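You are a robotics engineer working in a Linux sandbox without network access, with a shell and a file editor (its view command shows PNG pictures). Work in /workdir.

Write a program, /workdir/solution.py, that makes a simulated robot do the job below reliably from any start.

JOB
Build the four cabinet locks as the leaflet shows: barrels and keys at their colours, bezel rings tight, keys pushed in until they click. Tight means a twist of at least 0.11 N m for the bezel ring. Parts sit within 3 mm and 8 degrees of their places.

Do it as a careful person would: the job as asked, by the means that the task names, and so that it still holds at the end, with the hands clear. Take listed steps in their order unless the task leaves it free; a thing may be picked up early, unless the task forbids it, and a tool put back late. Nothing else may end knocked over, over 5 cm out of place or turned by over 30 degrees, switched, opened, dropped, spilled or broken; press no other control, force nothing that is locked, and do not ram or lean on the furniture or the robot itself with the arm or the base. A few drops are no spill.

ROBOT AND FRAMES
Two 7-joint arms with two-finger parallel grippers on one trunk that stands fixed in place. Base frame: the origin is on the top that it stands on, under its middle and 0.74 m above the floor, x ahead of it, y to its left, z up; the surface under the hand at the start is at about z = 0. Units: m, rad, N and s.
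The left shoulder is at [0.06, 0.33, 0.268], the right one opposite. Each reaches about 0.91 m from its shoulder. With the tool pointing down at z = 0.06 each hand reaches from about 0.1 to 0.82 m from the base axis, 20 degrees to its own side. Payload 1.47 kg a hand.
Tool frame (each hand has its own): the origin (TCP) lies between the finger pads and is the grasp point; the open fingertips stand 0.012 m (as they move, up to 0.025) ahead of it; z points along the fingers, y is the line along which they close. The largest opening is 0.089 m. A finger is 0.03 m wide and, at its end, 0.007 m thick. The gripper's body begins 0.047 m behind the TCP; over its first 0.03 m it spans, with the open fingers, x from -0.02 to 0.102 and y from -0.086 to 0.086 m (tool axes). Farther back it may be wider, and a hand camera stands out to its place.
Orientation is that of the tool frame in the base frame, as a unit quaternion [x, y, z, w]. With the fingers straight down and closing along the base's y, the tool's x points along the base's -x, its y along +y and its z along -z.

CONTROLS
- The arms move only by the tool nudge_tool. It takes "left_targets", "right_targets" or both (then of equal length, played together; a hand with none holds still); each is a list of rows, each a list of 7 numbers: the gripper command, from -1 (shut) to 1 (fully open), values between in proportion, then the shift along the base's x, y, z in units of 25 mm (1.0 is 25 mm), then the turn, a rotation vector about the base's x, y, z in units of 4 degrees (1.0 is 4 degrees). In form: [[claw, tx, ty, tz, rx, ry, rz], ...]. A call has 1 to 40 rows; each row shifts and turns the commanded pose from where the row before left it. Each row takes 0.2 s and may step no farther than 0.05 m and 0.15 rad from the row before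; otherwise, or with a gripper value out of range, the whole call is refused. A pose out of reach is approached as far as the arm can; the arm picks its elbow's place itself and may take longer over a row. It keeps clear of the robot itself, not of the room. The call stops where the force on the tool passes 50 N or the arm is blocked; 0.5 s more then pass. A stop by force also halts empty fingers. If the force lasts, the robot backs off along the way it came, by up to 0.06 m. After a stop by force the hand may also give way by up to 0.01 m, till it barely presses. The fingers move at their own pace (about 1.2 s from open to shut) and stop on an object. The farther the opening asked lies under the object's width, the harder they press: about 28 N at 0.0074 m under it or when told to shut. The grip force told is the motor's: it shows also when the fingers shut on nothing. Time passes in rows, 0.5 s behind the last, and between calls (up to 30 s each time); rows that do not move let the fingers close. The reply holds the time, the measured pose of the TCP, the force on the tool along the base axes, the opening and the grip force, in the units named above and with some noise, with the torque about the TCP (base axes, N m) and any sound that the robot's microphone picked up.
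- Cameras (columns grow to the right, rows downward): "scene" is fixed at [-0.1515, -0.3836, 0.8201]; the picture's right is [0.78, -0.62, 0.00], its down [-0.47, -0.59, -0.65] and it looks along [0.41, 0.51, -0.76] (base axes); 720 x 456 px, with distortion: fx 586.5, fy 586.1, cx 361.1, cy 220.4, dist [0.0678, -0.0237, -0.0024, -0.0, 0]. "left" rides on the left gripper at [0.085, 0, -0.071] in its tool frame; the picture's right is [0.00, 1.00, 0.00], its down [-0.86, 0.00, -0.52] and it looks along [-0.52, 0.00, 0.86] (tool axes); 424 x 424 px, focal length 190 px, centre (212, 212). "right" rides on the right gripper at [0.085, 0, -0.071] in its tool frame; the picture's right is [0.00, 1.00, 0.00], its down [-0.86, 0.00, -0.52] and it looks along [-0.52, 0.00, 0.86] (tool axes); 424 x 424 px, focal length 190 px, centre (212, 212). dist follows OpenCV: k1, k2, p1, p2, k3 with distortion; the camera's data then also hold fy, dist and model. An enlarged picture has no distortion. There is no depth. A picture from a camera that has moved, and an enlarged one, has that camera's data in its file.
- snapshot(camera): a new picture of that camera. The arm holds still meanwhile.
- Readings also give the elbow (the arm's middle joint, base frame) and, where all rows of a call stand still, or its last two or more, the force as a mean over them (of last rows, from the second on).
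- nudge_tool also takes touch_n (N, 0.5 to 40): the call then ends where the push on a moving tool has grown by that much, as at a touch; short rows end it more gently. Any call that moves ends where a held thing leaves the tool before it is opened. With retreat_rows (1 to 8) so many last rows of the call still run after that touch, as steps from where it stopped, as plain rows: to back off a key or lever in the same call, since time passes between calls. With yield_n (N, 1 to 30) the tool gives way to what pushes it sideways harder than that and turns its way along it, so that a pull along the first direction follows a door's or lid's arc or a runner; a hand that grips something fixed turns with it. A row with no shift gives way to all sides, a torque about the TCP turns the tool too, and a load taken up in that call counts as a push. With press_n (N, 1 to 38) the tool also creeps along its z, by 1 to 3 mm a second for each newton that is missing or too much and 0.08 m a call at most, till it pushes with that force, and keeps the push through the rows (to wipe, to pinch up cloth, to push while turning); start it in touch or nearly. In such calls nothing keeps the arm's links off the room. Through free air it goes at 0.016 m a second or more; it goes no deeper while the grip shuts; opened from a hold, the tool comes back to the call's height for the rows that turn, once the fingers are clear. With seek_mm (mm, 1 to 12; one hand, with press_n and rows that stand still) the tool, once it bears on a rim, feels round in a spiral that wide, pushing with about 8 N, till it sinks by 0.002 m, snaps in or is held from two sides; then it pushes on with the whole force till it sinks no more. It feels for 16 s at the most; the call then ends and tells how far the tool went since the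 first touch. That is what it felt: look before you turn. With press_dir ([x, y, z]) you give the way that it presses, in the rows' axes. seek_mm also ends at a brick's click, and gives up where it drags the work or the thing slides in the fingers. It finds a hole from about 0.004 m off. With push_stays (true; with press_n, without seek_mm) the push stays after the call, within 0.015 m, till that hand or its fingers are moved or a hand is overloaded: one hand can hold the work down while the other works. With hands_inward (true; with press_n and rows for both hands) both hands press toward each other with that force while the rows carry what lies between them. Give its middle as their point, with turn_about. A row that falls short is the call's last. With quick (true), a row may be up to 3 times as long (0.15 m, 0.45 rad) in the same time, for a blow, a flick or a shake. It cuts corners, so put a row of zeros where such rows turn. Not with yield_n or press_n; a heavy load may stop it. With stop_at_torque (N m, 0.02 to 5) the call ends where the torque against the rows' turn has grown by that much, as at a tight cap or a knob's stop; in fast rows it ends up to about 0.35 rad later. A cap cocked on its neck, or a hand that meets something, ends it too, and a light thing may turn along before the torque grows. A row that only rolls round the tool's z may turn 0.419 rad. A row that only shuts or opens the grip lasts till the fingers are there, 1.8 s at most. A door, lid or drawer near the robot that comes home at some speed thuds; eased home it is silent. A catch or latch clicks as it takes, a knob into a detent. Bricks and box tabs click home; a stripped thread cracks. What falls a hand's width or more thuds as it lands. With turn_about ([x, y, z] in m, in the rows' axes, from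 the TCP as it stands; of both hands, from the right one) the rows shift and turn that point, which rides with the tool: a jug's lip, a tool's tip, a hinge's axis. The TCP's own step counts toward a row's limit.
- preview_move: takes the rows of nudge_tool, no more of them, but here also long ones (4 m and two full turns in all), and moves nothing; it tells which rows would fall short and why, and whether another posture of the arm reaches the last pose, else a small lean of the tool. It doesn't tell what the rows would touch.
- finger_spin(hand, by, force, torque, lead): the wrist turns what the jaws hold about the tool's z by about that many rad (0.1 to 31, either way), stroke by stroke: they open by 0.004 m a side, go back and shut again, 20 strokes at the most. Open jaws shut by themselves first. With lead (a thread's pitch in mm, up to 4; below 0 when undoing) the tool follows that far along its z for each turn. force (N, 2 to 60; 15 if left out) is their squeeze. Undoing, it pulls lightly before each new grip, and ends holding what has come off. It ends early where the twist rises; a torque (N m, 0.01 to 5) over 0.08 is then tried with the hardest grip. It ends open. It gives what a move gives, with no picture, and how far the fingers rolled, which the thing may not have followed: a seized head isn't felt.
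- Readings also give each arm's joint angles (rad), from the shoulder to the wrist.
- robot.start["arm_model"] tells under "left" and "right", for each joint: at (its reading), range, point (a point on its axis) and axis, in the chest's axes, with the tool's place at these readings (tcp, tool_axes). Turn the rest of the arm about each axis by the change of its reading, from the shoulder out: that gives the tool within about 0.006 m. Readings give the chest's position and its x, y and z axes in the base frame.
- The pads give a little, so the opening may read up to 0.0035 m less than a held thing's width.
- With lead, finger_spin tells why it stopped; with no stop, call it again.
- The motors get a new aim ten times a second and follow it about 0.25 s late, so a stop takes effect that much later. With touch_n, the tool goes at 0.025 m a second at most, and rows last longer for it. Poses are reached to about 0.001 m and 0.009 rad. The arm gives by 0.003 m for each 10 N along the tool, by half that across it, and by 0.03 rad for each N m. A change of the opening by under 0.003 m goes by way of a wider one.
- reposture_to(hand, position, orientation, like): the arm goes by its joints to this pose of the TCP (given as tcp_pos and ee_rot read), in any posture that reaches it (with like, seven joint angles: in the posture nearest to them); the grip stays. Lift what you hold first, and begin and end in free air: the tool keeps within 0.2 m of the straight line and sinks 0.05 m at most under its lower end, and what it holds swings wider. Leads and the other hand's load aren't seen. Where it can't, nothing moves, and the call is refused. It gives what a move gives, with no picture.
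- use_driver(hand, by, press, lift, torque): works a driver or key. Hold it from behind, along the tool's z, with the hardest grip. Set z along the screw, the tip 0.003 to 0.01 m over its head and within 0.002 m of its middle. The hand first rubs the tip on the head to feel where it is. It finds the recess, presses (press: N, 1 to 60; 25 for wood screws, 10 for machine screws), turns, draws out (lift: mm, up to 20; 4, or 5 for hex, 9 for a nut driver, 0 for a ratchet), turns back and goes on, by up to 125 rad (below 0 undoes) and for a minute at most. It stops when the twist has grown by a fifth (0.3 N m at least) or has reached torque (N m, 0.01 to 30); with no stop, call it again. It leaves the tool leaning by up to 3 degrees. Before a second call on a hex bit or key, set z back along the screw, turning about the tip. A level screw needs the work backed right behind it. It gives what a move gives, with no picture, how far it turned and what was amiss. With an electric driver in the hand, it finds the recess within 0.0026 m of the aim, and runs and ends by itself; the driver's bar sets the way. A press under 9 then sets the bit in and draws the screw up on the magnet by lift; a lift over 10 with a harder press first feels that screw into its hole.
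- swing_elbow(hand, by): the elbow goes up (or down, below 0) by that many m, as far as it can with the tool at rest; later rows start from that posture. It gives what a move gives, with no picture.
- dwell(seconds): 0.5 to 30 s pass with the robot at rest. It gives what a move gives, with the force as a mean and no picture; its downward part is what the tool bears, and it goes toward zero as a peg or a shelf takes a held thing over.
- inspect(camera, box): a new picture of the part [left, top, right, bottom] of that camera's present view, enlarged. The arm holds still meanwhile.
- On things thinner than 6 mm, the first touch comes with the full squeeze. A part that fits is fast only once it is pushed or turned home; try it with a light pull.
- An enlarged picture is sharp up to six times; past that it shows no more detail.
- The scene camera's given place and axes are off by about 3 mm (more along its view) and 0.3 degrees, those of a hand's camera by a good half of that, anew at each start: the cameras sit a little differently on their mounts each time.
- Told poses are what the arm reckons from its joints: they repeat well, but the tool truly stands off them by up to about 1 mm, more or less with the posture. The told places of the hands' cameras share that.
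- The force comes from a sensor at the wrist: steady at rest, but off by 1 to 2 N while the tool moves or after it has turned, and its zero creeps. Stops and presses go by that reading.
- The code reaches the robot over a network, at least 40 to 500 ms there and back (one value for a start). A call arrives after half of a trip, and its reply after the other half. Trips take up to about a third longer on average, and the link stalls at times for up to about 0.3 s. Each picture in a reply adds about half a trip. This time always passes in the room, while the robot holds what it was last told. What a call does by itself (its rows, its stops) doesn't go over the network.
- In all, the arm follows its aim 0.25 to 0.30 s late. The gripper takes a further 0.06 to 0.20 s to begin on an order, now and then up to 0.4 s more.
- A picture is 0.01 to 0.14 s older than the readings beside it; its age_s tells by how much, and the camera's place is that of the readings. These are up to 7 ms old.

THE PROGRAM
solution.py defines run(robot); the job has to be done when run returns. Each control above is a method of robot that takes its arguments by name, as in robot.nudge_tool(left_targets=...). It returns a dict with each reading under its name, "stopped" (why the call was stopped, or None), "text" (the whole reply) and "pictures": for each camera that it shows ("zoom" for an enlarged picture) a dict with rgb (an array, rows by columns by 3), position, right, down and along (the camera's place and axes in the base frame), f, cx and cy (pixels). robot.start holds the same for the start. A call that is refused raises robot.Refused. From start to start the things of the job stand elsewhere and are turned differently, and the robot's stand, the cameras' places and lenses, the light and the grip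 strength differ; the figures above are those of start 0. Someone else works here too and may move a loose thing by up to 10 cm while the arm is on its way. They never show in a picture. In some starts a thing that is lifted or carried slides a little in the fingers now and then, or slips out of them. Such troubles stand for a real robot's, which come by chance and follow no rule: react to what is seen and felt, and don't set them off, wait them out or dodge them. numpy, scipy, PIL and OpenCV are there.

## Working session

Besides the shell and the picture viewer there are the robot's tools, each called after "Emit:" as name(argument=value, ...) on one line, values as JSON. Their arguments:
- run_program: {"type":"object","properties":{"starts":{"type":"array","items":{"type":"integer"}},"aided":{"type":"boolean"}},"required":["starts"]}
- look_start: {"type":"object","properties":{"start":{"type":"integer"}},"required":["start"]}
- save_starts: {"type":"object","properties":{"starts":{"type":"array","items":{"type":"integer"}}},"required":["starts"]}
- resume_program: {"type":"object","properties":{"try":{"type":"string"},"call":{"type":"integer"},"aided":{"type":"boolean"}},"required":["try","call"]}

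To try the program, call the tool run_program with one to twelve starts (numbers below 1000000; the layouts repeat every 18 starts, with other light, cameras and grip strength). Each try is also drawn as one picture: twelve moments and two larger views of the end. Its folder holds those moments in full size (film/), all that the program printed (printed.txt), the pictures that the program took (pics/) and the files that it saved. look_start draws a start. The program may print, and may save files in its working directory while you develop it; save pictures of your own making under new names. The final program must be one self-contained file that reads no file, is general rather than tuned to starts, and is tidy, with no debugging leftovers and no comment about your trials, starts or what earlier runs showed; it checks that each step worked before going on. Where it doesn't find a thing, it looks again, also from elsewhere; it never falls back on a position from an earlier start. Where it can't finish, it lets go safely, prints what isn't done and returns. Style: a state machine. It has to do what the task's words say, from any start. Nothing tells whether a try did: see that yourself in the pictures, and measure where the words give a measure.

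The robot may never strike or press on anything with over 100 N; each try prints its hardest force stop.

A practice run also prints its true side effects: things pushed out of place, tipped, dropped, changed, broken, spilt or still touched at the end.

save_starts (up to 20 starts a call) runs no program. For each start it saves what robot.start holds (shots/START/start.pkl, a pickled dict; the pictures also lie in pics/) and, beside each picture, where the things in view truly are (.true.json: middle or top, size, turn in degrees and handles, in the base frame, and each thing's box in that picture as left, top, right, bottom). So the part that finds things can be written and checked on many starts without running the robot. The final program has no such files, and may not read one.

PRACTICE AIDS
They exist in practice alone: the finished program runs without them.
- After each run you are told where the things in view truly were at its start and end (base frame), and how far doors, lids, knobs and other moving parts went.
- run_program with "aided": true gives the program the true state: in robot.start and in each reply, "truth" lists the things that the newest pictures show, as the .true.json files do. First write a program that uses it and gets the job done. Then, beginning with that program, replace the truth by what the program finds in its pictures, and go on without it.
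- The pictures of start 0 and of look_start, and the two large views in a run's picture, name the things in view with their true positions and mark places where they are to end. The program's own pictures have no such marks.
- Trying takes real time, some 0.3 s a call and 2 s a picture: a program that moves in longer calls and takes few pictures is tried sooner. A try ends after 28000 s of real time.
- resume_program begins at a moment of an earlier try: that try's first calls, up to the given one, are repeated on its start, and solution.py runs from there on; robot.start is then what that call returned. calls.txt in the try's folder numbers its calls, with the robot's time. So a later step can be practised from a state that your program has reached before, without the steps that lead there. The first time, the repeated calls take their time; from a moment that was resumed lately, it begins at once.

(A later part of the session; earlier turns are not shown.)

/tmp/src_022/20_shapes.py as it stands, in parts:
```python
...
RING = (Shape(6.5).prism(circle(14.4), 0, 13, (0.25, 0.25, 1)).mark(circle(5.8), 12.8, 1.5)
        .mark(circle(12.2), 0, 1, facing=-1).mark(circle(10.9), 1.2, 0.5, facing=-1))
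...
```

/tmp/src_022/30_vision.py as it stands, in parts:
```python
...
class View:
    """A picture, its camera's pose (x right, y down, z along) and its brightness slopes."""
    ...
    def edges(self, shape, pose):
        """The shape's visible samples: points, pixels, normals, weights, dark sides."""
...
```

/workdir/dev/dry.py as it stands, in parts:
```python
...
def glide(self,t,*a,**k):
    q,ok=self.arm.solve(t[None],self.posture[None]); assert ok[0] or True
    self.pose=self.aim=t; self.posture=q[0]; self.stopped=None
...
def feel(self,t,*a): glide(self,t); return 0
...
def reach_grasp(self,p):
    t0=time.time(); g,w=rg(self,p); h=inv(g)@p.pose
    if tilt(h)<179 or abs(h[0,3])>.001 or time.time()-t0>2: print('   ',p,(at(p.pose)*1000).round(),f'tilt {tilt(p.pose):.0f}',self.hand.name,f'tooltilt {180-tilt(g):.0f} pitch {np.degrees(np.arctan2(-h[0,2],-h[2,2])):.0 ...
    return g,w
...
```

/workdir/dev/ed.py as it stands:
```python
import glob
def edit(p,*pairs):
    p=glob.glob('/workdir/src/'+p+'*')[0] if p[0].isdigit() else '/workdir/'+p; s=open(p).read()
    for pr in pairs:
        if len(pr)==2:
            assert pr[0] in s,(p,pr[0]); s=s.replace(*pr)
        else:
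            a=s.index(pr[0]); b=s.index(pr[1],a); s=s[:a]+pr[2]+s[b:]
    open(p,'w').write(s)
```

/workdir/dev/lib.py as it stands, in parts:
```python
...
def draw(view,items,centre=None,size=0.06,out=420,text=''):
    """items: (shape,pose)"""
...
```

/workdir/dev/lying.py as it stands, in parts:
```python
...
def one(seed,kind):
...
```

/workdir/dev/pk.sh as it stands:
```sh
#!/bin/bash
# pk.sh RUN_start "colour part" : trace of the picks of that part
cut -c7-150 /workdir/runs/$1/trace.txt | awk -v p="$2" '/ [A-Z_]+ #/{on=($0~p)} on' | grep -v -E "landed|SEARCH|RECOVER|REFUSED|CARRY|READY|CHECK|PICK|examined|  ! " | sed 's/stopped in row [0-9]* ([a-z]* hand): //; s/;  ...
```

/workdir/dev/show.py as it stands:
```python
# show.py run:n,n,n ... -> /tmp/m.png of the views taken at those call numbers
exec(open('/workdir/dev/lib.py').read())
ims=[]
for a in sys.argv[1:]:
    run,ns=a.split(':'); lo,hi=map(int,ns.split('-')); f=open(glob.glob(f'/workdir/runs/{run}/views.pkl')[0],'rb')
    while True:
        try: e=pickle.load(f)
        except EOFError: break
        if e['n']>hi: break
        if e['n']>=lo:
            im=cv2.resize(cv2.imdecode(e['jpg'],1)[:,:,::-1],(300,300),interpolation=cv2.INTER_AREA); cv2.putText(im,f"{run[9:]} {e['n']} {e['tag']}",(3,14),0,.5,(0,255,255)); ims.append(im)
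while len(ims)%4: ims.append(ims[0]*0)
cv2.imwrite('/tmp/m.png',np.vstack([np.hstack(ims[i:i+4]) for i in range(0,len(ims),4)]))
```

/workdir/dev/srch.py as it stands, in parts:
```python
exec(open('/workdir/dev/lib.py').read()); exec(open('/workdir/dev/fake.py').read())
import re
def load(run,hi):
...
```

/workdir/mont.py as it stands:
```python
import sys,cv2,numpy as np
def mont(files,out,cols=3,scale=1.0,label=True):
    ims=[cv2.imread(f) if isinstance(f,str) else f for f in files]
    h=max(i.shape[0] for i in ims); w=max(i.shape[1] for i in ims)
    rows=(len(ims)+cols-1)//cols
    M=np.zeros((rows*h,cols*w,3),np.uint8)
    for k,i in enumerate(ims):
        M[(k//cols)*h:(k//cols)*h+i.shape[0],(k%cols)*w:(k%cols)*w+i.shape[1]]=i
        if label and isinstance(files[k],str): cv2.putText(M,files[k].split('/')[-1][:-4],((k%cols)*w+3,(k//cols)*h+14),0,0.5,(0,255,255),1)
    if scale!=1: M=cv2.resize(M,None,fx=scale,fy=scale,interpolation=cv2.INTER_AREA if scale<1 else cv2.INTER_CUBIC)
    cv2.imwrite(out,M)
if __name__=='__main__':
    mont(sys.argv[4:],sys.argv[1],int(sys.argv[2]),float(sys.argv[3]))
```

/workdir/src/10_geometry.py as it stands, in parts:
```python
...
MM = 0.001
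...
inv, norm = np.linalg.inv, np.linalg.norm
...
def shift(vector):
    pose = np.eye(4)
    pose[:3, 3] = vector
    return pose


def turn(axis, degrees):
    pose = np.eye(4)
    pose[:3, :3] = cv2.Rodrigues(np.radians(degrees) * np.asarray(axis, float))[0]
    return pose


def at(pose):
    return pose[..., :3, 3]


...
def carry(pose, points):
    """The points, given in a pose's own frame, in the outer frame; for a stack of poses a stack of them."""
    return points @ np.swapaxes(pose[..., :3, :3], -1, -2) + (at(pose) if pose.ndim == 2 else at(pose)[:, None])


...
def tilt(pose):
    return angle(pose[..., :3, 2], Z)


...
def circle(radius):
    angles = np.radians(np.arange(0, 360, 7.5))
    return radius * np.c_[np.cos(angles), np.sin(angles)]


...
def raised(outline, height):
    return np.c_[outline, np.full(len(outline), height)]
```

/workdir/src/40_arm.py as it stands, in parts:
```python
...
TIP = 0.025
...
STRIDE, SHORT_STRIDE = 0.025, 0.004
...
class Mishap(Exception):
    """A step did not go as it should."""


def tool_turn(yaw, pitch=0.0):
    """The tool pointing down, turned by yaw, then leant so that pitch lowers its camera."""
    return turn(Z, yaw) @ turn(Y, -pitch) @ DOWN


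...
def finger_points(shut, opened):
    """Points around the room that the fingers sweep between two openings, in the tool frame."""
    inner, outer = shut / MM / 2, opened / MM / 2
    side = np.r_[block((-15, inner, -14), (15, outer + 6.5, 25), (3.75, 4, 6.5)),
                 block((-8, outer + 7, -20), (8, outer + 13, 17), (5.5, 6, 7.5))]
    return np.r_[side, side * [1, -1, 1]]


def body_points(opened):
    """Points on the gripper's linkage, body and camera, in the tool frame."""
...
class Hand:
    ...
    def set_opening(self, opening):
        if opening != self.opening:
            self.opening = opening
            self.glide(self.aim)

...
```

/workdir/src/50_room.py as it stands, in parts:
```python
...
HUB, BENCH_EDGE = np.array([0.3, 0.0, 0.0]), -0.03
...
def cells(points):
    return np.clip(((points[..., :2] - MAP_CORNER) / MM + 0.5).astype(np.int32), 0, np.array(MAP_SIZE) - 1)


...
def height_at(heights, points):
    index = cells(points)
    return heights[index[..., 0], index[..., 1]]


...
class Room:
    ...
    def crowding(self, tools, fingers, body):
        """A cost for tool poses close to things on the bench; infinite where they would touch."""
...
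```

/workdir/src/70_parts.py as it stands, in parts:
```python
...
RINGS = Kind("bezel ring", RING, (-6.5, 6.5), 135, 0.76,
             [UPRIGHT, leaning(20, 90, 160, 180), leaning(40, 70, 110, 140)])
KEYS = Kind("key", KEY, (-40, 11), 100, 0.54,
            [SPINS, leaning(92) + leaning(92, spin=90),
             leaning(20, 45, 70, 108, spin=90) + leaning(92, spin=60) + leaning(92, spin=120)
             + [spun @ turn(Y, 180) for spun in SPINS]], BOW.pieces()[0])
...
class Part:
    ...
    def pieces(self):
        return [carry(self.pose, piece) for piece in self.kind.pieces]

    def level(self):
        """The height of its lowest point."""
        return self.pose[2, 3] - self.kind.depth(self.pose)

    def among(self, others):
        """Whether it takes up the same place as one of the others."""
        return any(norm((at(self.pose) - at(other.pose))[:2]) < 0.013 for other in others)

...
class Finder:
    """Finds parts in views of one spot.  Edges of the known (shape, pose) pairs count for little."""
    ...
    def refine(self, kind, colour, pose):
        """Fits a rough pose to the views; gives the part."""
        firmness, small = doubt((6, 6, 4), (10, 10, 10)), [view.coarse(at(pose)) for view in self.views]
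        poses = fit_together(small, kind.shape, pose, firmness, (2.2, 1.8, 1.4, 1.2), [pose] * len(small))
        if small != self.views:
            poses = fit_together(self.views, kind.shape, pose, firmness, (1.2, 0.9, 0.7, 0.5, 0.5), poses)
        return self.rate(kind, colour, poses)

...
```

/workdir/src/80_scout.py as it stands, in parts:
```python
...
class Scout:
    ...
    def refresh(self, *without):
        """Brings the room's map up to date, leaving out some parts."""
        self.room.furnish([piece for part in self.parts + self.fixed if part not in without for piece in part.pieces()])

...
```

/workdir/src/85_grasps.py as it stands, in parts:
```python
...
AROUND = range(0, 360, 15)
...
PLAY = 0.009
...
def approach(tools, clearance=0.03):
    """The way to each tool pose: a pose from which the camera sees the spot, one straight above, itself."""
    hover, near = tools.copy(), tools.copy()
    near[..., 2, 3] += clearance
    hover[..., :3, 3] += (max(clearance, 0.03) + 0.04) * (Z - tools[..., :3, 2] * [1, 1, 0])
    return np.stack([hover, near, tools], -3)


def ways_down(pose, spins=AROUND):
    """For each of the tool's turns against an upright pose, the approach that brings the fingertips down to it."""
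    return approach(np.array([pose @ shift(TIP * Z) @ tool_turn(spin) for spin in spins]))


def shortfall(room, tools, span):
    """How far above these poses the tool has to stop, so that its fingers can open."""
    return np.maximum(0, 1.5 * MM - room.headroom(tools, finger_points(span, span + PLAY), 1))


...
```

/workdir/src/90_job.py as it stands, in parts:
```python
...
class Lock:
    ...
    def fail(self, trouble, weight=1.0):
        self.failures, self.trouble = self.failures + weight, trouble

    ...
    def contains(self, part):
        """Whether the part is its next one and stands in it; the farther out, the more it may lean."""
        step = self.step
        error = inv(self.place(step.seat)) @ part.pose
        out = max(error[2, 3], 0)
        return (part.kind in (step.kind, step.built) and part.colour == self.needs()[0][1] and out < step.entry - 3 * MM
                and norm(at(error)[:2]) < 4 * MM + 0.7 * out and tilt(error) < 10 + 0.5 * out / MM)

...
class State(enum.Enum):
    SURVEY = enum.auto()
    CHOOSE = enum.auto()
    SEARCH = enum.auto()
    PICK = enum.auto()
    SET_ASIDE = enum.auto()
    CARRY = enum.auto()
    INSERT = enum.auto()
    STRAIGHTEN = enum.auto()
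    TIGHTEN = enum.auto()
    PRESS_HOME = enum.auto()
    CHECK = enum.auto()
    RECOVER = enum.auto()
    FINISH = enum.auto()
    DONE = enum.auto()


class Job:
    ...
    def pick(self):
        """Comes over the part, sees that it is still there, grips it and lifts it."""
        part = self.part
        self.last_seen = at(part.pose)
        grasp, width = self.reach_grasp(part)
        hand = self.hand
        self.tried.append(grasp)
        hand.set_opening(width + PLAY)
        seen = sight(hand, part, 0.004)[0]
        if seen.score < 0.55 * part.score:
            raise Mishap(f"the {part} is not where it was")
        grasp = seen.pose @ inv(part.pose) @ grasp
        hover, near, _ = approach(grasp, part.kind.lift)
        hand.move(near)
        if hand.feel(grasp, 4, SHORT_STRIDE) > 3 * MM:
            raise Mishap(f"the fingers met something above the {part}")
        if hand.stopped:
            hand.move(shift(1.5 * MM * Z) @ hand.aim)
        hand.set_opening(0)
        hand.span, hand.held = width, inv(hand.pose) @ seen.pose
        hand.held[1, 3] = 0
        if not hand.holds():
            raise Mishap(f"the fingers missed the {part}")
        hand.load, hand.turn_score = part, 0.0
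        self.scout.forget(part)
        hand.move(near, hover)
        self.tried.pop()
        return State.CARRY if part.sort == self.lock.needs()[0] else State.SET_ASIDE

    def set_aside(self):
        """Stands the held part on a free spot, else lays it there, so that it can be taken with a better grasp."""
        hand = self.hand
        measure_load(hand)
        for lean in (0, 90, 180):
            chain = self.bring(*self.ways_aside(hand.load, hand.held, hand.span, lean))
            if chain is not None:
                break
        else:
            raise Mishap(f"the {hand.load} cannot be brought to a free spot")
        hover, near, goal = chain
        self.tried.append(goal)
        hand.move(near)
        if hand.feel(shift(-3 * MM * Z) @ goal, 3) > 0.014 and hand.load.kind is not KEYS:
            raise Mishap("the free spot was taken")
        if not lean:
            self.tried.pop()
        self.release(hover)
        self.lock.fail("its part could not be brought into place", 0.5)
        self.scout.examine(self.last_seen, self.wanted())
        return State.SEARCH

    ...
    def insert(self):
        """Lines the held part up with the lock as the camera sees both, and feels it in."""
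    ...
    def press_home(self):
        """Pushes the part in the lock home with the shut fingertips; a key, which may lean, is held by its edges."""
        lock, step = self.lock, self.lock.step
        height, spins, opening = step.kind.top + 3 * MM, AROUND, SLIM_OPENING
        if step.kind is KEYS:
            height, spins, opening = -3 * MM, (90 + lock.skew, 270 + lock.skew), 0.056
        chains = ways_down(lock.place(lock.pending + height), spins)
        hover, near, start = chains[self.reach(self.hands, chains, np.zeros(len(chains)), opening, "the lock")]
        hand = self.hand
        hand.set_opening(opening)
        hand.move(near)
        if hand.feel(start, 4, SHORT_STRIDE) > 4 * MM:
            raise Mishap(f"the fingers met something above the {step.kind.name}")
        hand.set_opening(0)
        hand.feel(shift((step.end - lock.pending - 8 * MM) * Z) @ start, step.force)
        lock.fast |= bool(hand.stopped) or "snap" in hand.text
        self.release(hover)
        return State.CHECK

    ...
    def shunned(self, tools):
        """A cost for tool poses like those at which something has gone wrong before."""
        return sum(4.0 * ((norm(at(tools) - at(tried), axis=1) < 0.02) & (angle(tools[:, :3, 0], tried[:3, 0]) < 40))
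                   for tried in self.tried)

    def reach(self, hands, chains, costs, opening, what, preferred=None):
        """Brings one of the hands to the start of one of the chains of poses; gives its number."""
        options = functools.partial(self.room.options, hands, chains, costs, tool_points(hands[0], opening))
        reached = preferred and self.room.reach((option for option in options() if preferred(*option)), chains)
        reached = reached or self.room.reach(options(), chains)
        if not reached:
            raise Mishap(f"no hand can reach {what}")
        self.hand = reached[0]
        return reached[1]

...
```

View /tmp/m.png

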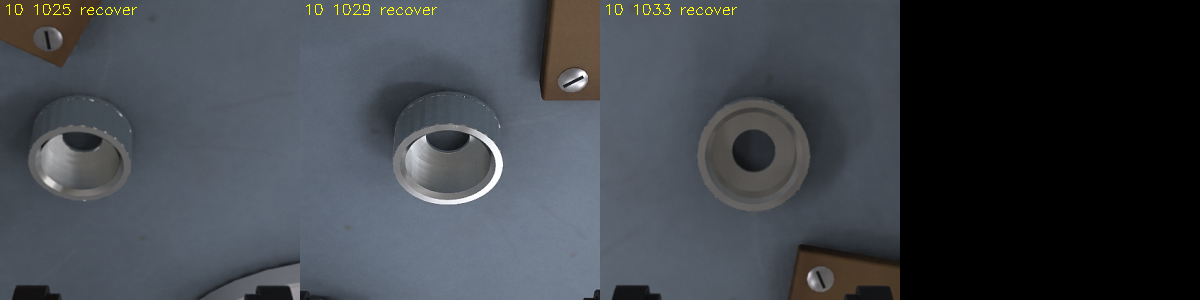

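```bash
cd /workdir && cat > /tmp/rg.py <<'E'
exec(open('/workdir/dev/lib.py').read())
import os
if not os.path.exists('/tmp/rg.pkl'):
    f=open(glob.glob('/workdir/runs/030_start10/views.pkl')[0],'rb'); keep=[]
    while True:
        try: e=pickle.load(f)
        except EOFError: break
        T=[t for t in e['truth'] or [] if 'bezel' in t['name'] and t.get('tilt',0)>170 and t['centre'][2]<.012]
        if e['n']>1020 and T and norm(np.array(T[0]['centre'])-e['point'])<.03 and e['cam'][2,3]<.25: e['T']=np.array(T[0]['centre']); keep.append(e)
    pickle.dump(keep,open('/tmp/rg.pkl','wb'))
E=pickle.load(open('/tmp/rg.pkl','rb')); print(len(E)); ims=[]
for e in E[:40:3]:
    v=View(cv2.imdecode(e['jpg'],1),e['cam'],e['f'],e['c'],e['screens'],e['grey']); F=Finder([v])
    r=[F.refine(RINGS,None,shift(np.r_[e['T'][:2],.0065])@turn(Y,a)) for a in (0,180)]
    print(e['n'],[(round(p.score,2),round(tilt(p.pose))) for p in r], v.edges(RING,r[1].pose)[3].sum())
    ims.append(draw(v,[(RING,r[1].pose)],at(r[1].pose),.042,400))
cv2.imwrite('/tmp/m.png',np.vstack([np.hstack(ims[:4]),np.hstack(ims[4:8])]))
E
timeout 300 python /tmp/rg.py
```

```text
20
1025 [(np.float64(0.65), 0), (np.float64(0.81), 179)] 155.96698739778788
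1038 [(np.float64(0.64), 1), (np.float64(0.85), 179)] 161.2835490516151
1085 [(np.float64(0.65), 0), (np.float64(0.78), 179)] 161.07510163214528
1210 [(np.float64(0.67), 0), (np.float64(0.88), 179)] 162.01847004858047
1284 [(np.float64(0.65), 0), (np.float64(0.75), 178)] 162.92159330497913
1507 [(np.float64(0.64), 1), (np.float64(0.82), 179)] 161.9572133958568
1799 [(np.float64(0.66), 0), (np.float64(0.79), 179)] 161.99198097042375Traceback (most recent call last):
  File "/tmp/rg.py", line 17, in <module>
    cv2.imwrite('/tmp/m.png',np.vstack([np.hstack(ims[:4]),np.hstack(ims[4:8])]))
                             ~~~~~~~~~^^^^^^^^^^^^^^^^^^^^^^^^^^^^^^^^^^^^^^^^^^
    return _nx.concatenate(arrs, 0, dtype=dtype, casting=casting)
           ~~~~~~~~~~~~~~~^^^^^^^^^^^^^^^^^^^^^^^^^^^^^^^^^^^^^^^
ValueError: all the input array dimensions except for the concatenation axis must match exactly, but along dimension 1, the array at index 0 has size 1600 and the array at index 1 has size 1200
```

View /tmp/m.png

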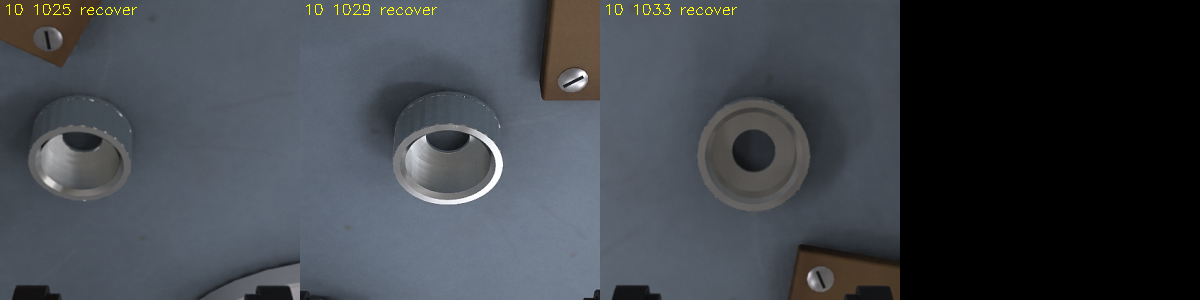

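```bash
cd /workdir && for s in 2 10 12 13 16 17; do echo "== $s"; cat runs/030_start$s/printed.txt | cut -c1-200; grep -E "MISHAP" runs/030_start$s/trace.txt | cut -c13-110 | sort | uniq -c | sort -rn | head -4;  grep -E "TRUE" runs/030_start$s/trace.txt | grep -E "key|barrel" | tail -3; grep fixture runs/030_start$s/trace.txt | cut -c13-70; done
```

```text
== 2
Not done: the yellow lock lacks its barrel, bezel ring, key (no hand can reach the yellow barrel).
      7 MISHAP no hand can reach the yellow barrel
      4 MISHAP the housing is no longer in the fingers
      2 MISHAP the bezel ring is no longer in the fingers
      1 MISHAP the yellow barrel is no longer in the fingers
 1042   826   TRUE [0.237, -0.173, 0.015] 88 yellow barrel
 1791  1462   TRUE [0.185, -0.285, 0.003] 90 red key
 1841  1521   TRUE [0.404, -0.088, 0.003] 90 red key
  fixture [245.7, 48.0, 0.0] tilt 0.0 yaw 0.4 ['red', 'yel
== 10
Not done: the red lock lacks its key (the key was not found).
Not done: the green lock lacks its barrel, bezel ring, key (the green barrel is not where it was).
Not done: the blue lock lacks its bezel ring, key (its part could not be brought into place).
      6 MISHAP the green barrel is not where it was
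      6 MISHAP the bezel ring did not go in
      4 MISHAP the housing is no longer in the fingers
      3 MISHAP the housing did not go in
 1243  1007   TRUE [0.532, -0.259, 0.007] 88 green barrel
 2172  1831   TRUE [0.305, -0.357, 0.008] 101 red key
 2242  1890   TRUE [0.377, 0.068, 0.003] 90 red key
  fixture [296.4, -52.2, 0.0] tilt 0.0 yaw -0.2 ['red', 'y
== 12
Not done: the red lock lacks its key (the key was not found).
Not done: the green lock lacks its barrel, bezel ring, key (no hand can reach the green barrel).
      7 MISHAP no hand can reach the green barrel
      4 MISHAP the housing is no longer in the fingers
      2 MISHAP the red key does not sit in its place
      1 MISHAP the red key is no longer in the fingers
 1164   961   TRUE [0.386, -0.204, 0.015] 88 green barrel
 1287  1048   TRUE [0.43, -0.041, 0.007] 88 blue barrel
 1940  1662   TRUE [0.271, -0.352, 0.003] 90 red key
  fixture [296.2, -1.6, 0.0] tilt 0.0 yaw -0.0 ['red', 'ye
== 13
Not done: the red lock lacks its key (no hand can reach the red key).
      4 MISHAP the housing is no longer in the fingers
      3 MISHAP the red key does not sit in its place
      2 MISHAP the red key is no longer in the fingers
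      2 MISHAP the bezel ring is no longer in the fingers
 2226  2119   TRUE [0.467, -0.261, 0.003] 90 yellow key
 2299  2190   TRUE [0.404, -0.069, 0.003] 90 yellow key
 2717  2590   TRUE [0.378, 0.202, 0.003] 90 red key
  fixture [296.0, 48.4, 0.0] tilt 0.0 yaw -0.1 ['red', 'ye
== 16
Not done: the red lock lacks its key (no hand can reach the red key).
      7 MISHAP no hand can reach the red key
      4 MISHAP the housing is no longer in the fingers
      2 MISHAP the bezel ring is no longer in the fingers
      1 MISHAP the red key is no longer in the fingers
 1213  1056   TRUE [0.218, -0.143, 0.007] 88 blue barrel
 1987  1804   TRUE [0.287, -0.276, 0.011] 90 red key
 2077  1880   TRUE [0.308, -0.282, 0.011] 90 red key
  fixture [296.4, -51.7, 0.0] tilt 0.0 yaw -0.0 ['red', 'y
== 17
Not done: the yellow lock lacks its key (no hand can reach the yellow key).
      7 MISHAP no hand can reach the yellow key
      4 MISHAP the housing is no longer in the fingers
      2 MISHAP the bezel ring is no longer in the fingers
      1 MISHAP the yellow key is no longer in the fingers
 1891  1701   TRUE [0.367, -0.222, 0.011] 90 yellow key
 2091  1867   TRUE [0.272, -0.104, 0.003] 90 blue key
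 2162  1931   TRUE [0.431, 0.007, 0.003] 90 blue key
  fixture [295.8, 48.3, 0.0] tilt 0.0 yaw 0.0 ['red', 'yel
```

```bash
cd /workdir && cat dev/ly.sh dev/fake.py; ls dev; cat dev/lying.py 2>/dev/null; cat dev/dryall.sh; timeout 100 python dev/show.py 030_start2:0-30 >/dev/null; timeout 60 dev/pk.sh 030_start12 "red key" | tail -32;  timeout 60 dev/pk.sh 030_start10 "red key" | tail -25
```

```text
#!/bin/sh
# ly.sh kind n [v]
cd /workdir; h=$(($2/2)); (timeout 560 python dev/lying.py $1 "range(0,$h)" $3 > /tmp/a.txt 2>&1 &  timeout 560 python dev/lying.py $1 "range($h,$2)" $3 > /tmp/b.txt 2>&1; wait; cat /tmp/a.txt /tmp/b.txt)
# kinematic stand-in for the robot, to try the planner offline
def fake(i,verbose=False):
    r=FakeRobot(i); H=[Hand(r,n) for n in HANDS]; S=Scout(H); S.moves=[]
    def rp(self,pose,posture):
        self.pose=self.aim=pose; self.posture=posture; S.moves.append((self.name,pose,posture))
        if verbose: print('   rep',self.name,at(pose),posture.round(2))
    Hand.can_follow=lambda s,p:True; Hand.reposture=rp; Hand.photo=lambda self,p,f:(self.name,self.pose,self.posture)
    return H,S
def fake_bench(i,S,ly=0):
    T=layout(i); N=['green key','red key','blue key','yellow key']; k=[t for t in T if t['name'] in N][0]
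    x=k['centre'][0]+0.051-0.054*N.index(k['name']); y=k['centre'][1]+.2645
    g=globals(); old={n:g[n] for n in('find_fixture','mark_colours','find_boards','find_leaflet')}
    g['find_fixture']=lambda v:shift([x,y,0]); g['mark_colours']=lambda v,f:list(COLOURS)
    g['find_boards']=lambda v:[raised(oblong(.228,.128,0,(x+.029,y+s*.235)),.008) for s in(-1,1)]
    LF={2:(.466,.138,0),4:(.495,-.09,7.5),7:(.497,-.11,-3.5),8:(.47,.108,-2),9:(.4825,-.208,11),12:(.51,0,0),13:(.508,.031,0),14:(.517,-.058,-6),16:(.486,-.142,0),5:(.5,-.17,0),10:(.5,0,0)}.get(i,(x+.205,y,0))
    g['find_leaflet']=lambda v:shift([LF[0],LF[1],0])@turn(Z,LF[2]); S.map_bench([]); g.update(old)
    return T
base0.py
collect.py
dry.py
dryall.sh
ed.py
ev.sh
fake.py
fallen.py
lib.py
ly.sh
lying.py
pk.sh
scramble.py
show.py
srch.py
stats.py
sum.sh
tr.sh
trace.py
trials.py
util.py
x1.py
x2.py
x3.py
x4.py
x5.py
x6.py
x7.py
src=open('/workdir/dev/dry.py').read(); exec(src[:src.index('for i in [int')])
import io,contextlib
if 'g' not in sys.argv[3:]: Job.reach_grasp=rg
def one(seed,kind):
    rng=np.random.default_rng(seed); i=int(rng.integers(18)); H,S=fake(i); J=Job(H[0].robot); J.hands,J.scout,J.room,J.hand=H,S,S.room,H[0]
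    for h in H: h.set_opening(.03); h.posture=h.rest; h.pose=h.aim=h.rest_pose
    T=fake_bench(i,S); n=ORDER.index(kind); k=int(rng.integers(4)); log=[]
    J.locks=[Lock(c,S.fixture@shift(y*MM*Y)) for c,y in zip(S.colours,NEST_ROW)]
    for t in T:
        kk,c=kind_of(t['name'])
        if kk: S.note(Part(kk,c,shift(np.array(t['centre'])+[0,0,.015*(kk is KEYS)])@turn(Z,t['yaw']+90*(kk is KEYS)),1))
    S.fixed+=[Part(CUPS,None,S.fixture@shift([x,-.205,.015])) for x in(-.051,.003,.057,.111)]
    for j,l in enumerate(J.locks):
        while l.done<n+(j<k):
            p=[p for p in S.parts if p.sort==l.needs()[0]]; S.parts=[q for q in S.parts if not p or q is not p[0]]
            l.stack.append(Part(l.step.built,None,l.place(l.step.end))); S.fixed.append(l.stack[-1])
    lock=J.locks[k]; c=[p for p in S.parts if p.sort==lock.needs()[0]]
    if not c: return None
    for p in c: S.forget(p)
    for _ in range(500):
        po=shift(at(c[0].pose)*[1,1,0]+np.r_[rng.normal(0,.035,2),0])@turn(Z,rng.uniform(0,360))@turn(Y,{KEYS:90,BARRELS:88,HOUSINGS:rng.choice([100,73]),RINGS:180}[kind])@turn(Z,90*(kind is KEYS))
        pts=np.concatenate([carry(po,p) for p in kind.pieces]); u=height_at(S.room.heights[0],np.r_[pts,[at(po)],(pts+at(po))/2]); f=height_at(S.room.floor,pts)
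        if u.max()==f.min()<.02 and (pts@S.room.leaflet[:,:3].T-S.room.leaflet[:,3]).max(1).min()>0: break
    p=Part(*lock.needs()[0],po,1); p.pose=shift((f.max()-p.level()+rng.normal(0,.0005))*Z)@po@turn(Z,rng.normal(0,4))@turn(X,rng.normal(0,2.5)); S.note(p)
    log.append(f'{seed} L{i} {lock.colour} {(at(po)*1000).round()[:2]} h{heading(po[:3,2]):.0f}')
    def ex(pt,w):
        d=getattr(J,'dropped',None); J.dropped=None
        if d:
            if tilt(d.pose)>45: d.pose=shift(-d.level()*Z)@d.pose@turn(Z,rng.normal(0,4))
            log.append(f'A{tilt(d.pose):.0f}{(at(d.pose)*1000).round()[:2]}'); S.note(d)
        elif J.part not in S.parts: S.note(J.part)
    S.examine=ex; S.hunt=lambda *a:True; S.overviews=lambda s:[]; J.survey=lambda:State.CHOOSE; J.finish=lambda:State.DONE
    def aft(t): log.append('!'+str(t).replace('no hand can reach ','')[:6]); return State.DONE if sum(x[0]=='!' for x in log)>4 else af(J,t)
    def ins():
        if J.lock is lock or kind.paint is None: log.append('OK'); return State.DONE
        J.lock.expect(); J.hand.load=None; J.hand.set_opening(.03); return State.CHECK
    ch=J.choose; J.choose=lambda:ch() if lock.open else State.DONE
    J.after=aft; J.insert=ins; J.run(); return log
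if __name__=='__main__':
    kind=dict(k=KEYS,b=BARRELS,h=HOUSINGS,r=RINGS)[sys.argv[1]]; R=[]
    for seed in eval(sys.argv[2]):
        r=one(seed,kind)
        if r: R.append(r)
        if r and (r[-1]!='OK' or len(r)>5 or len(sys.argv)>3): print(' '.join(r).replace('. ',' ').replace('.]',']')[:150],flush=True)
    print(kind.name,sum(r[-1]=='OK' for r in R),'of',len(R),'steps',np.mean([len(r)-2 for r in R]).round(2))
#!/bin/sh
cd /workdir; timeout 500 python dev/dry.py 0 1 2 3 4 5 6 7 8 > /tmp/a2.txt 2>&1 & timeout 500 python dev/dry.py 9 10 11 12 13 14 15 16 17 > /tmp/b2.txt 2>&1; wait
cat /tmp/a2.txt /tmp/b2.txt | sed 's/ [0-9.]*s$//; s/] [0-9]* moves.*//' > /tmp/o2; diff /tmp/o1 /tmp/o2 | cut -c1-110; grep -c "4, 4, 4, 4" /tmp/o2
 1648 grasp left [299.6, -266.1, 66.0] tilt 180.0 yaw -0.3 held [0.0, 0.0, 18.0] tilt 180.0 yaw -0.0
 1651 sight #989 red key [-0.1, 0.9, 0.0] 0.62
 1654 feel #991 left -1.1 off [-0.1, -0.1] F [-0.2, -0.1, -0.1] w 15.6
 1656 shut 6.4 F [0.2, -1.4, 0.0]
 1661 shut 0.0 F [0.4, -0.1, -0.2]
 1661 DROPPED red key
 1662 TRUE [0.271, -0.352, 0.003] 90 red key
 1662 MISHAP the red key is no longer in the fingers
 1685 note #1017 red key [280.3, -363.8, 3.2] tilt 89.4 yaw 37.5 0.58
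 1688 grasp right [280.3, -363.7, 30.5] tilt 150.6 yaw -52.5 held [13.5, -0.0, 23.8] tilt 120.0 yaw -90.0
 1691 sight #1022 red key [-0.6, 0.8, -0.0] 0.63
 1694 feel #1024 left -0.4 off [-0.0, 0.3] F [-0.1, 0.1, -0.5] w 32.0
 1696 shut 23.6 F [-0.3, 0.0, 0.0]
 1699 load #1029 [-0.1, -0.1, -0.4] swing 0.8 True
 1708 INSERT #1036 red red key
 1709 load #1038 [0.1, -0.0, 0.1] swing 0.4 True
 1710 sight #1040 bezel ring [-0.4, -0.3, 0.0] 0.75
 1710 fit_spin 0.84 yaw -2.8
 1715 feel #1042 left -0.1 off [0.4, -0.1] F [0.8, 0.4, 0.4] w 23.6
 1730 check #1052 red key [-9.7, -0.7, 11.2] tilt 16.5 yaw -3.1 0.86
 1730 MISHAP the red key does not sit in its place
 1746 note #1061 red key [286.0, 82.0, 74.8] tilt 0.0 yaw -2.6 0.39
 1831 TRUE [0.305, -0.357, 0.008] 101 red key
 1831 MISHAP the red key is no longer in the fingers
 1856 note #1324 red key [304.4, -371.9, 5.5] tilt 106.1 yaw -1.6 0.54
 1863 grasp right [303.9, -378.3, 27.3] tilt 178.6 yaw -91.5 held [-6.0, 0.0, 22.0] tilt 75.0 yaw -90.0
 1865 sight #1329 red key [0.3, 0.1, -0.0] 0.58
 1869 feel #1331 left -0.5 off [-0.2, -0.1] F [-0.1, 0.0, 0.3] w 32.0
 1870 shut 23.7 F [0.2, 0.0, 0.3]
 1873 load #1336 [-0.2, 0.2, 0.6] swing 0.3 True
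 1873 SET_ASIDE #1336 red red key
 1874 load #1338 [-0.2, -0.0, 0.1] swing 0.3 True
 1885 feel #1342 left 5.3 off [0.0, 0.3] F [0.2, -0.2, 0.6] w 23.7
 1890 TRUE [0.377, 0.068, 0.003] 90 red key
 1895 note #1351 red key [370.0, 79.8, 3.4] tilt 87.9 yaw -146.0 0.56
 1903 grasp left [370.5, 79.2, 30.8] tilt 152.1 yaw 124.0 held [13.5, 0.0, 23.8] tilt 120.0 yaw -90.0
 1906 sight #1357 red key [0.0, -0.7, 0.0] 0.59
 1909 feel #1359 left 0.2 off [0.2, -0.9] F [-0.1, 0.2, 0.1] w 32.0
 1910 shut 23.7 F [0.0, 0.4, 0.2]
 1914 load #1364 [-0.1, -0.0, -0.1] swing 1.7 True
 1922 INSERT #1372 red red key
 1923 load #1374 [-0.1, 0.0, 0.0] swing 1.0 True
 1924 sight #1376 bezel ring [-1.0, 0.6, 0.0] 0.75
 1924 fit_spin 0.80 yaw -0.7
 1928 feel #1378 left 0.0 off [0.7, -0.2] F [0.0, 0.2, -0.2] w 23.7
 1945 check #1388 red key [-10.5, 0.1, 11.0] tilt 16.0 yaw -1.4 0.84
 1945 MISHAP the red key does not sit in its place
```

View /workdir/start0/pics/000_scene.png

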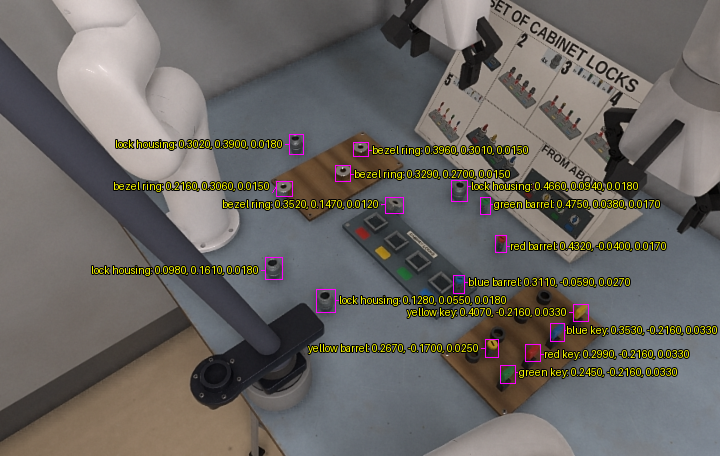

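```bash
cd /workdir && cat dev/dry.py && cat > /tmp/e1.py <<'E'
import sys; sys.path.insert(0,'/workdir/dev')
from ed import edit
edit('40',('''    """A step did not go as it should."""
''','''    """A step did not go as it should."""


class OutOfReach(Mishap):
    """No hand can get to where it is needed."""
'''))
edit('85',('''def shortfall(room''','''def drags(room, part):
    """Chains of tool poses that set the shut fingertips on a part and draw it into the open; also their costs."""
    points, chains, costs = np.concatenate(part.pieces()), [], []
    top = np.r_[at(part.pose)[:2], points[:, 2].max()]
    around = raised(np.r_[circle(0.015), circle(0.025), circle(0.035)] + top[:2], part.level())
    starts = np.concatenate([ways_down(shift(top), AROUND[::2]) @ shift(side * X) for side in (0, -0.012, 0.012)])
    fingers, body = finger_points(0, 0), body_points(0)
    for way in raised(circle(0.008)[::3], 0):
        cost = 100 * norm((at(starts[:, 2]) - top)[:, :2], axis=1) + room.crowding(starts[:, 2], fingers, body)
        for move in np.outer(range(1, 8), way):
            ends = shift(move) @ starts[:, 2]
            rubbing, cramped = (np.mean(height_at(room.heights[0], spots + move) > spots[:, 2] + 3 * MM)
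                                for spots in (points, around))
            cost = cost + 0.3 + 60 * rubbing + 0.2 * room.crowding(ends, fingers, body)
            chains.append(np.concatenate([starts, ends[:, None]], 1))
            costs.append(cost + 40 * cramped + 0.06 / norm(move) + 60 * norm(top + move - HUB))
    return np.concatenate(chains), np.concatenate(costs)


def shortfall(room'''))
edit('90',('''norm(at(error)[:2]) < 4 * MM + 0.7 * out and tilt(error) < 10 + 0.5 * out / MM)''','''norm(at(error)[:2]) < 4 * MM + out and tilt(error) < 10 + 1.2 * out / MM)'''),
('270 + lock.skew), 0.056','270 + lock.skew), 0.064'),
('''    SET_ASIDE = enum''','''    DRAG = enum.auto()
    SET_ASIDE = enum'''),
('''        grasp, width = self.reach_grasp(part)
''','''        try:
            grasp, width = self.reach_grasp(part)
        except OutOfReach:
            return State.DRAG
'''),
('''        if seen.score < 0.55 * part.score:''','''        if seen.score < (0.55 if tilt(part.pose) < 5 else 0.4) * part.score:'''),
('''    def set_aside(self):''','''    def drag(self):
        """Draws a part that no hand can grip to where there is more room, lightly, under the shut fingertips."""
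        part = self.part
        if part.among(self.scout.fixed):
            raise OutOfReach(f"no hand can reach the {part}")
        self.scout.refresh(part)
        chains, costs = drags(self.room, part)
        self.scout.refresh()
        index = self.reach(self.hands, chains, costs + self.shunned(chains[:, 3]), PLAY, f"the {part}")
        hand, (hover, near, start, end) = self.hand, chains[index]
        move = shift(at(end) - at(start))
        self.tried.append(end)
        hand.set_opening(0)
        hand.move(near)
        if hand.feel(shift(-3 * MM * Z) @ start, 3, MM) > 6 * MM:
            raise Mishap(f"the fingers met something above the {part}")
        hand.move(shift(-MM * Z) @ hand.aim)
        hand.glide(move @ hand.aim, SHORT_STRIDE, touch_n=12)
        hand.move(shift(0.025 * Z) @ hand.aim, move @ hover)
        self.last_seen = at(move @ part.pose)
        self.lock.fail(f"no hand can grip the {part}", 0.5)
        return State.RECOVER

    def set_aside(self):'''),
('''            raise Mishap(f"no hand can reach {what}")''','''            raise OutOfReach(f"no hand can reach {what}")'''))
E
python /tmp/e1.py
```

```text
exec(open('/workdir/dev/lib.py').read()); exec(open('/workdir/dev/fake.py').read())
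def glide(self,t,*a,**k):
    q,ok=self.arm.solve(t[None],self.posture[None]); assert ok[0] or True
    self.pose=self.aim=t; self.posture=q[0]; self.stopped=None
Hand.glide=glide
def so(self,o): self.opening=o; self.width=o or self.width-PLAY
Hand.set_opening=so; Hand.screw=lambda *a,**k:True
def feel(self,t,*a): glide(self,t); return 0
Hand.feel=feel
sight=lambda h,p,r:(Part(*p.sort,p.pose,1),None)
def measure_load(h):
    s=angle(h.held[:3,2],at(h.mount)-at(h.held)); k=h.load.kind
    return k is KEYS or (k is HOUSINGS and 25<s<70) or (k is BARRELS and s<70)
fit_spin=lambda v,s,p,pl:(1,p)
def check(self):
    l=self.lock; l.pending=None; l.stack.append(Part(l.step.built,l.needs()[0][1],l.place(l.step.end))); self.scout.fixed.append(l.stack[-1]); self.scout.refresh(); return State.CHOOSE
Job.check=check
rel=Job.release
def release(self,h):
    self.dropped=self.hand.load and Part(*self.hand.load.sort,shift(.003*Z)@self.hand.pose@self.hand.held,1); rel(self,h)
Job.release=release
rg=Job.reach_grasp
def reach_grasp(self,p):
    t0=time.time(); g,w=rg(self,p); h=inv(g)@p.pose
    if tilt(h)<179 or abs(h[0,3])>.001 or time.time()-t0>2: print('   ',p,(at(p.pose)*1000).round(),f'tilt {tilt(p.pose):.0f}',self.hand.name,f'tooltilt {180-tilt(g):.0f} pitch {np.degrees(np.arctan2(-h[0,2],-h[2,2])):.0f}',(at(h)*1000).round(1),w,f'{time.time()-t0:.1f}s')
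    return g,w
Job.reach_grasp=reach_grasp
af=Job.after
def after(self,t): print('    MISHAP',t); return af(self,t)
Job.after=after
CR=[0]; hop0=Room.hop
def hop(s,h,p,q,*a):
    CR[0]+=s.cramped(h,q); return hop0(s,h,p,q,*a)
Room.hop=hop
for i in [int(a) for a in sys.argv[1:]]:
    H,S=fake(i); J=Job(H[0].robot); J.hands,J.scout,J.room,J.hand=H,S,S.room,H[0]
    for h in H: h.set_opening(.03)
    T=fake_bench(i,S); print(i); t0=time.time()
    n=[r for r in RUNS if r%18==i]; log=load10(n[0])[1] if n else []
    for t in T:
        k,c=kind_of(t['name'])
        if not k: continue
        po=shift(np.array(t['centre'])+[0,0,.015*(k is KEYS)])@turn(Z,t['yaw']+90*(k is KEYS))
        if t['tilt']>5:
            V=[e['v'] for e in log if e['tag']==t['name'] and norm(e['point']-t['centre'])<.01]
            if V: po=S.identify(V[:2],at(po),[(k,c)]).pose
            else:
                a=raised(circle(.014),0); d=-(a*height_at(S.room.floor,at(po)+a)[:,None]).sum(0); po=shift(at(po))@turn(Z,heading(d))@turn(Y,t['tilt'])
        S.note(Part(k,c,po,1))
    S.fixed+=[Part(CUPS,None,S.fixture@shift([x,-.205,.015])) for x in(-.051,.003,.057,.111)]; S.refresh()
    def survey():
        J.locks=[Lock(c,S.fixture@shift(y*MM*Y)) for c,y in zip(S.colours,NEST_ROW)]; return State.CHOOSE
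    J.survey=survey
    def ex(p,w):
        if getattr(J,'dropped',None): print('    aside',J.dropped,(at(J.dropped.pose)*1000).round()); S.note(J.dropped); J.dropped=None
    S.examine=ex; S.hunt=lambda *a:False; S.overviews=lambda s:[]
    J.run(); print('  ',[l.done for l in J.locks],len(S.moves),'moves',CR,'cramped',f'{time.time()-t0:.0f}s')
```

```bash
cd /workdir && python - <<'E'
s=open('dev/lying.py').read()
s=s.replace("    ch=J.choose;","""    dr=J.drag
    def drag():
        r=dr(); q=J.part; v=J.last_seen-at(q.pose); q.pose=shift(v)@q.pose; q.pose=shift((height_at(S.room.floor,at(q.pose))-q.level())*Z)@q.pose; log.append(f'D{(v*1000).round()[:2]}'); return r
    J.drag=drag
    ch=J.choose;""")
open('dev/lying.py','w').write(s)
E
time dev/ly.sh k 40
```

```text
0 L15 green [ 222 -257] h-40 !the gr !the gr !the gr !the gr !the gr
1 L8 green [ 224 -204] h-18 D[-9 22] D[22 -9] D[24  0] A90[390 -40] OK
18 L16 yellow [ 367 -292] h30 D[ 6 15] D[ 30 -12] D[52 21] D[ 6 15] A90[ 430 -140] OK
key 19 of 20 steps 1.45
22 L13 yellow [ 351 -183] h-59 !the ye !the ye !the ye D[-15  -6] A90[410 -80] OK
34 L1 red [ 279 -229] h3 D[ 30 -12] D[-24   0] D[24  0] D[-24   0] D[-17  17] D[ 17 -17] A90[ 410 -140] A90[ 410 -140] A90[430 -80] OK
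key 20 of 20 steps 1.6
real	1m7.722s
user	2m8.153s
sys	0m4.769s
```

```bash
cd /workdir && cat > /tmp/dg.py <<'E'
import sys; sys.argv=['x','k','[]']
__name__='m'
exec(open('/workdir/dev/lying.py').read())
ims=[]; d0=drags
def drags(room,part):
    ch,c=d0(room,part); i,j=cells(at(part.pose)); h=room.heights[0][i-70:i+70,j-70:j+70]
    im=cv2.resize(cv2.cvtColor(np.uint8(np.clip(h/.05,0,1)**.6*255),cv2.COLOR_GRAY2BGR),None,fx=2,fy=2)
    P=lambda p:np.int32((cells(p)-[i-70,j-70])[...,::-1]*2)
    for pc in part.pieces(): cv2.polylines(im,[cv2.convexHull(P(pc))],True,(0,255,0))
    k=c.argmin(); cv2.arrowedLine(im,P(at(ch[k,2])).tolist(),P(at(ch[k,3])).tolist(),(0,0,255))
    cv2.polylines(im,[cv2.convexHull(P(carry(ch[k,2],finger_points(0,0))))],True,(255,0,255))
    cv2.putText(im,f'{SEED} {c.min():.0f} {np.isfinite(c).sum()}',(3,14),0,.5,(0,255,255)); ims.append(im); return ch,c
for SEED,n in((0,1),(22,1),(1,3),(18,4),(34,6)):
    m=len(ims); one(SEED,KEYS); del ims[m+n:]
while len(ims)%5: ims.append(ims[0]*0)
cv2.imwrite('/tmp/m.png',np.vstack([np.hstack(ims[i:i+5]) for i in range(0,len(ims),5)]))
E
timeout 400 python /tmp/dg.py
```

```text
(no output)
```

View /tmp/m.png

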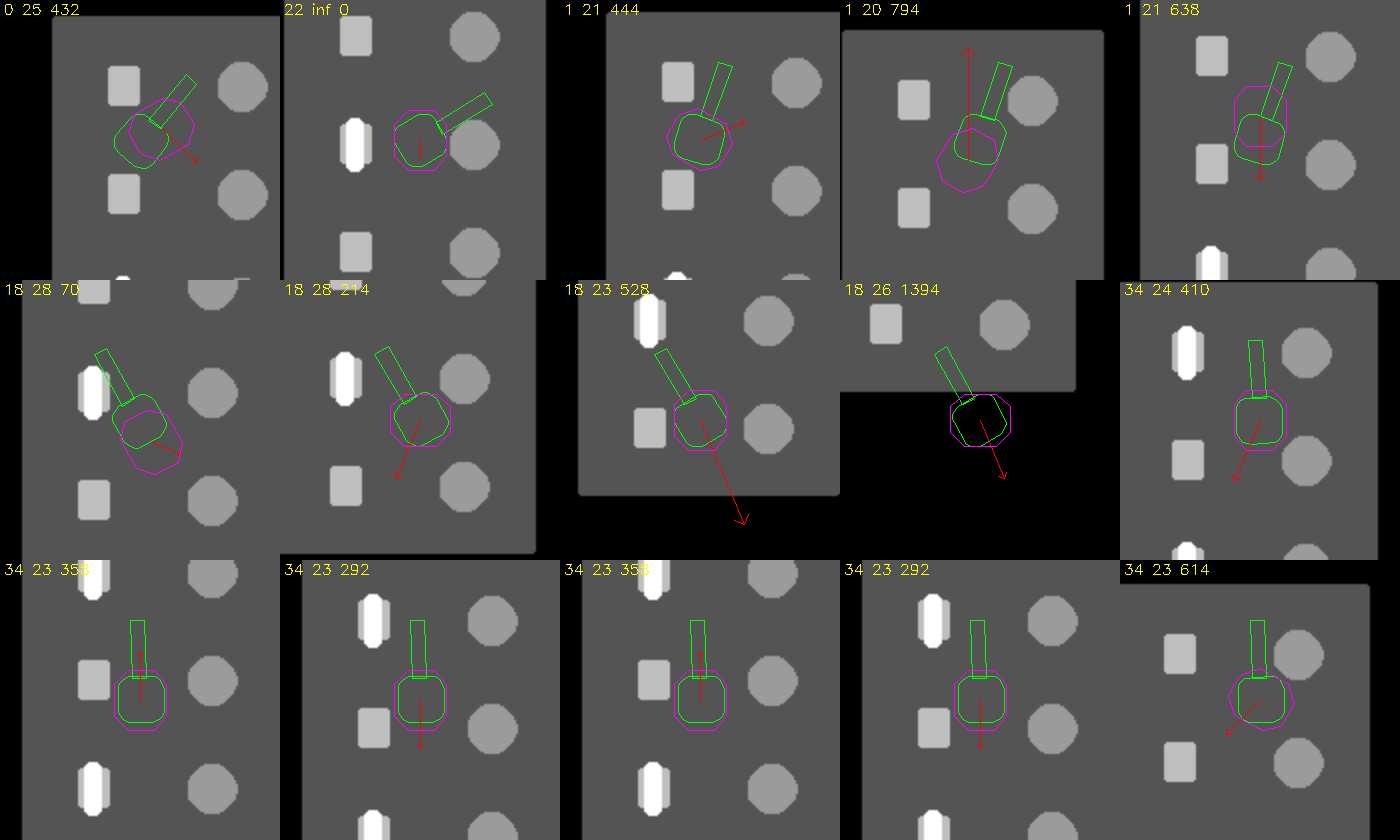

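```bash
cd /workdir && python - <<'E'
import re
p='src/85_grasps.py'; s=open(p).read()
a=s.index('def drags('); b=s.index('def shortfall(')
s=s[:a]+'''def drags(room, part):
    """Chains of tool poses that set the shut fingertips on a part and draw it into the open; also their costs."""
    points, chains, costs = np.concatenate(part.pieces()), [], []
    top = np.r_[at(part.pose)[:2], points[:, 2].max()]
    around = raised(np.r_[circle(0.015), circle(0.025), circle(0.035)] + top[:2], part.level())
    starts = np.array([shift(top) @ tool_turn(spin, pitch) @ shift([-0.015 * np.sign(pitch), 0, -TIP])
                       for spin in AROUND[::2] for pitch in (0, -5, 5, -25, 25)])
    fingers, body = finger_points(0, 0), body_points(0)
    for way in raised(circle(0.008)[::2], 0):
        cost = np.sqrt(180 - tilt(starts)) + room.crowding(starts, fingers, body)
        for move in np.outer(range(1, 16), way):
            ends = shift(move) @ starts
            rubbing, cramped = (np.mean(height_at(room.heights[0], spots + move) > spots[:, 2] + 3 * MM)
                                for spots in (points, around))
            cost = cost + 0.15 + 60 * rubbing + 0.1 * room.crowding(ends, fingers, body)
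            chains.append(np.concatenate([approach(starts), ends[:, None]], 1))
            costs.append(cost + 60 * cramped + 0.08 / norm(move) + 20 * norm(top + move - HUB))
    return np.concatenate(chains), np.concatenate(costs)


'''+s[b:]
open(p,'w').write(s)
E
time dev/ly.sh k 40 v | grep -E "D\[|!|of"; timeout 400 python /tmp/dg.py;  dev/ly.sh b 40 v | grep -E "D\[|!|of"
```

```text
0 L15 green [ 222 -257] h-40 D[-14 -54] D[ 24 -42] OK
1 L8 green [ 224 -204] h-18 D[-83  48] OK
2 L15 yellow [ 326 -237] h-176 D[72  0] A90[390   0] OK
5 L12 blue [ 379 -209] h-125 D[  0 120] A90[430 -40] OK
10 L13 blue [ 357 -186] h-57 D[-15  -4] D[16  0] D[-23  -6] OK
12 L11 yellow [ 403 -231] h1 D[48  0] A90[430 -80] OK
18 L16 yellow [ 367 -292] h30 D[ 11 -11] A0[ 407 -316] OK
key 20 of 20 steps 1.1
20 L16 yellow [ 378 -295] h2 D[  0 120] A90[ 430 -120] OK
22 L13 yellow [ 351 -183] h-59 D[-31   8] D[ 29 108] D[46 12] OK
28 L11 blue [ 325 -286] h-173 D[ 42 -24] D[-48 -28] A0[ 407 -266] OK
30 L1 red [ 296 -241] h-72 D[-21  12] D[-31 116] D[-48   0] OK
31 L9 blue [ 362 -295] h170 D[88  0] A0[ 407 -316] OK
34 L1 red [ 279 -229] h3 D[-29 108] OK
key 20 of 20 steps 1.1
1 L8 green [ 348 -179] h147 D[ 54 -14] A90[390 -60] A0[390 120] OK
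2 L15 yellow [  65 -231] h33 !the ye !the ye !the ye !the ye !the ye
14 L2 blue [ 215 -212] h-50 !the bl !the bl !the bl !the bl !the bl
barrel 18 of 20 steps 1.25
barrel 20 of 20 steps 1.1
real	0m52.716s
user	1m40.541s
sys	0m2.323s
```

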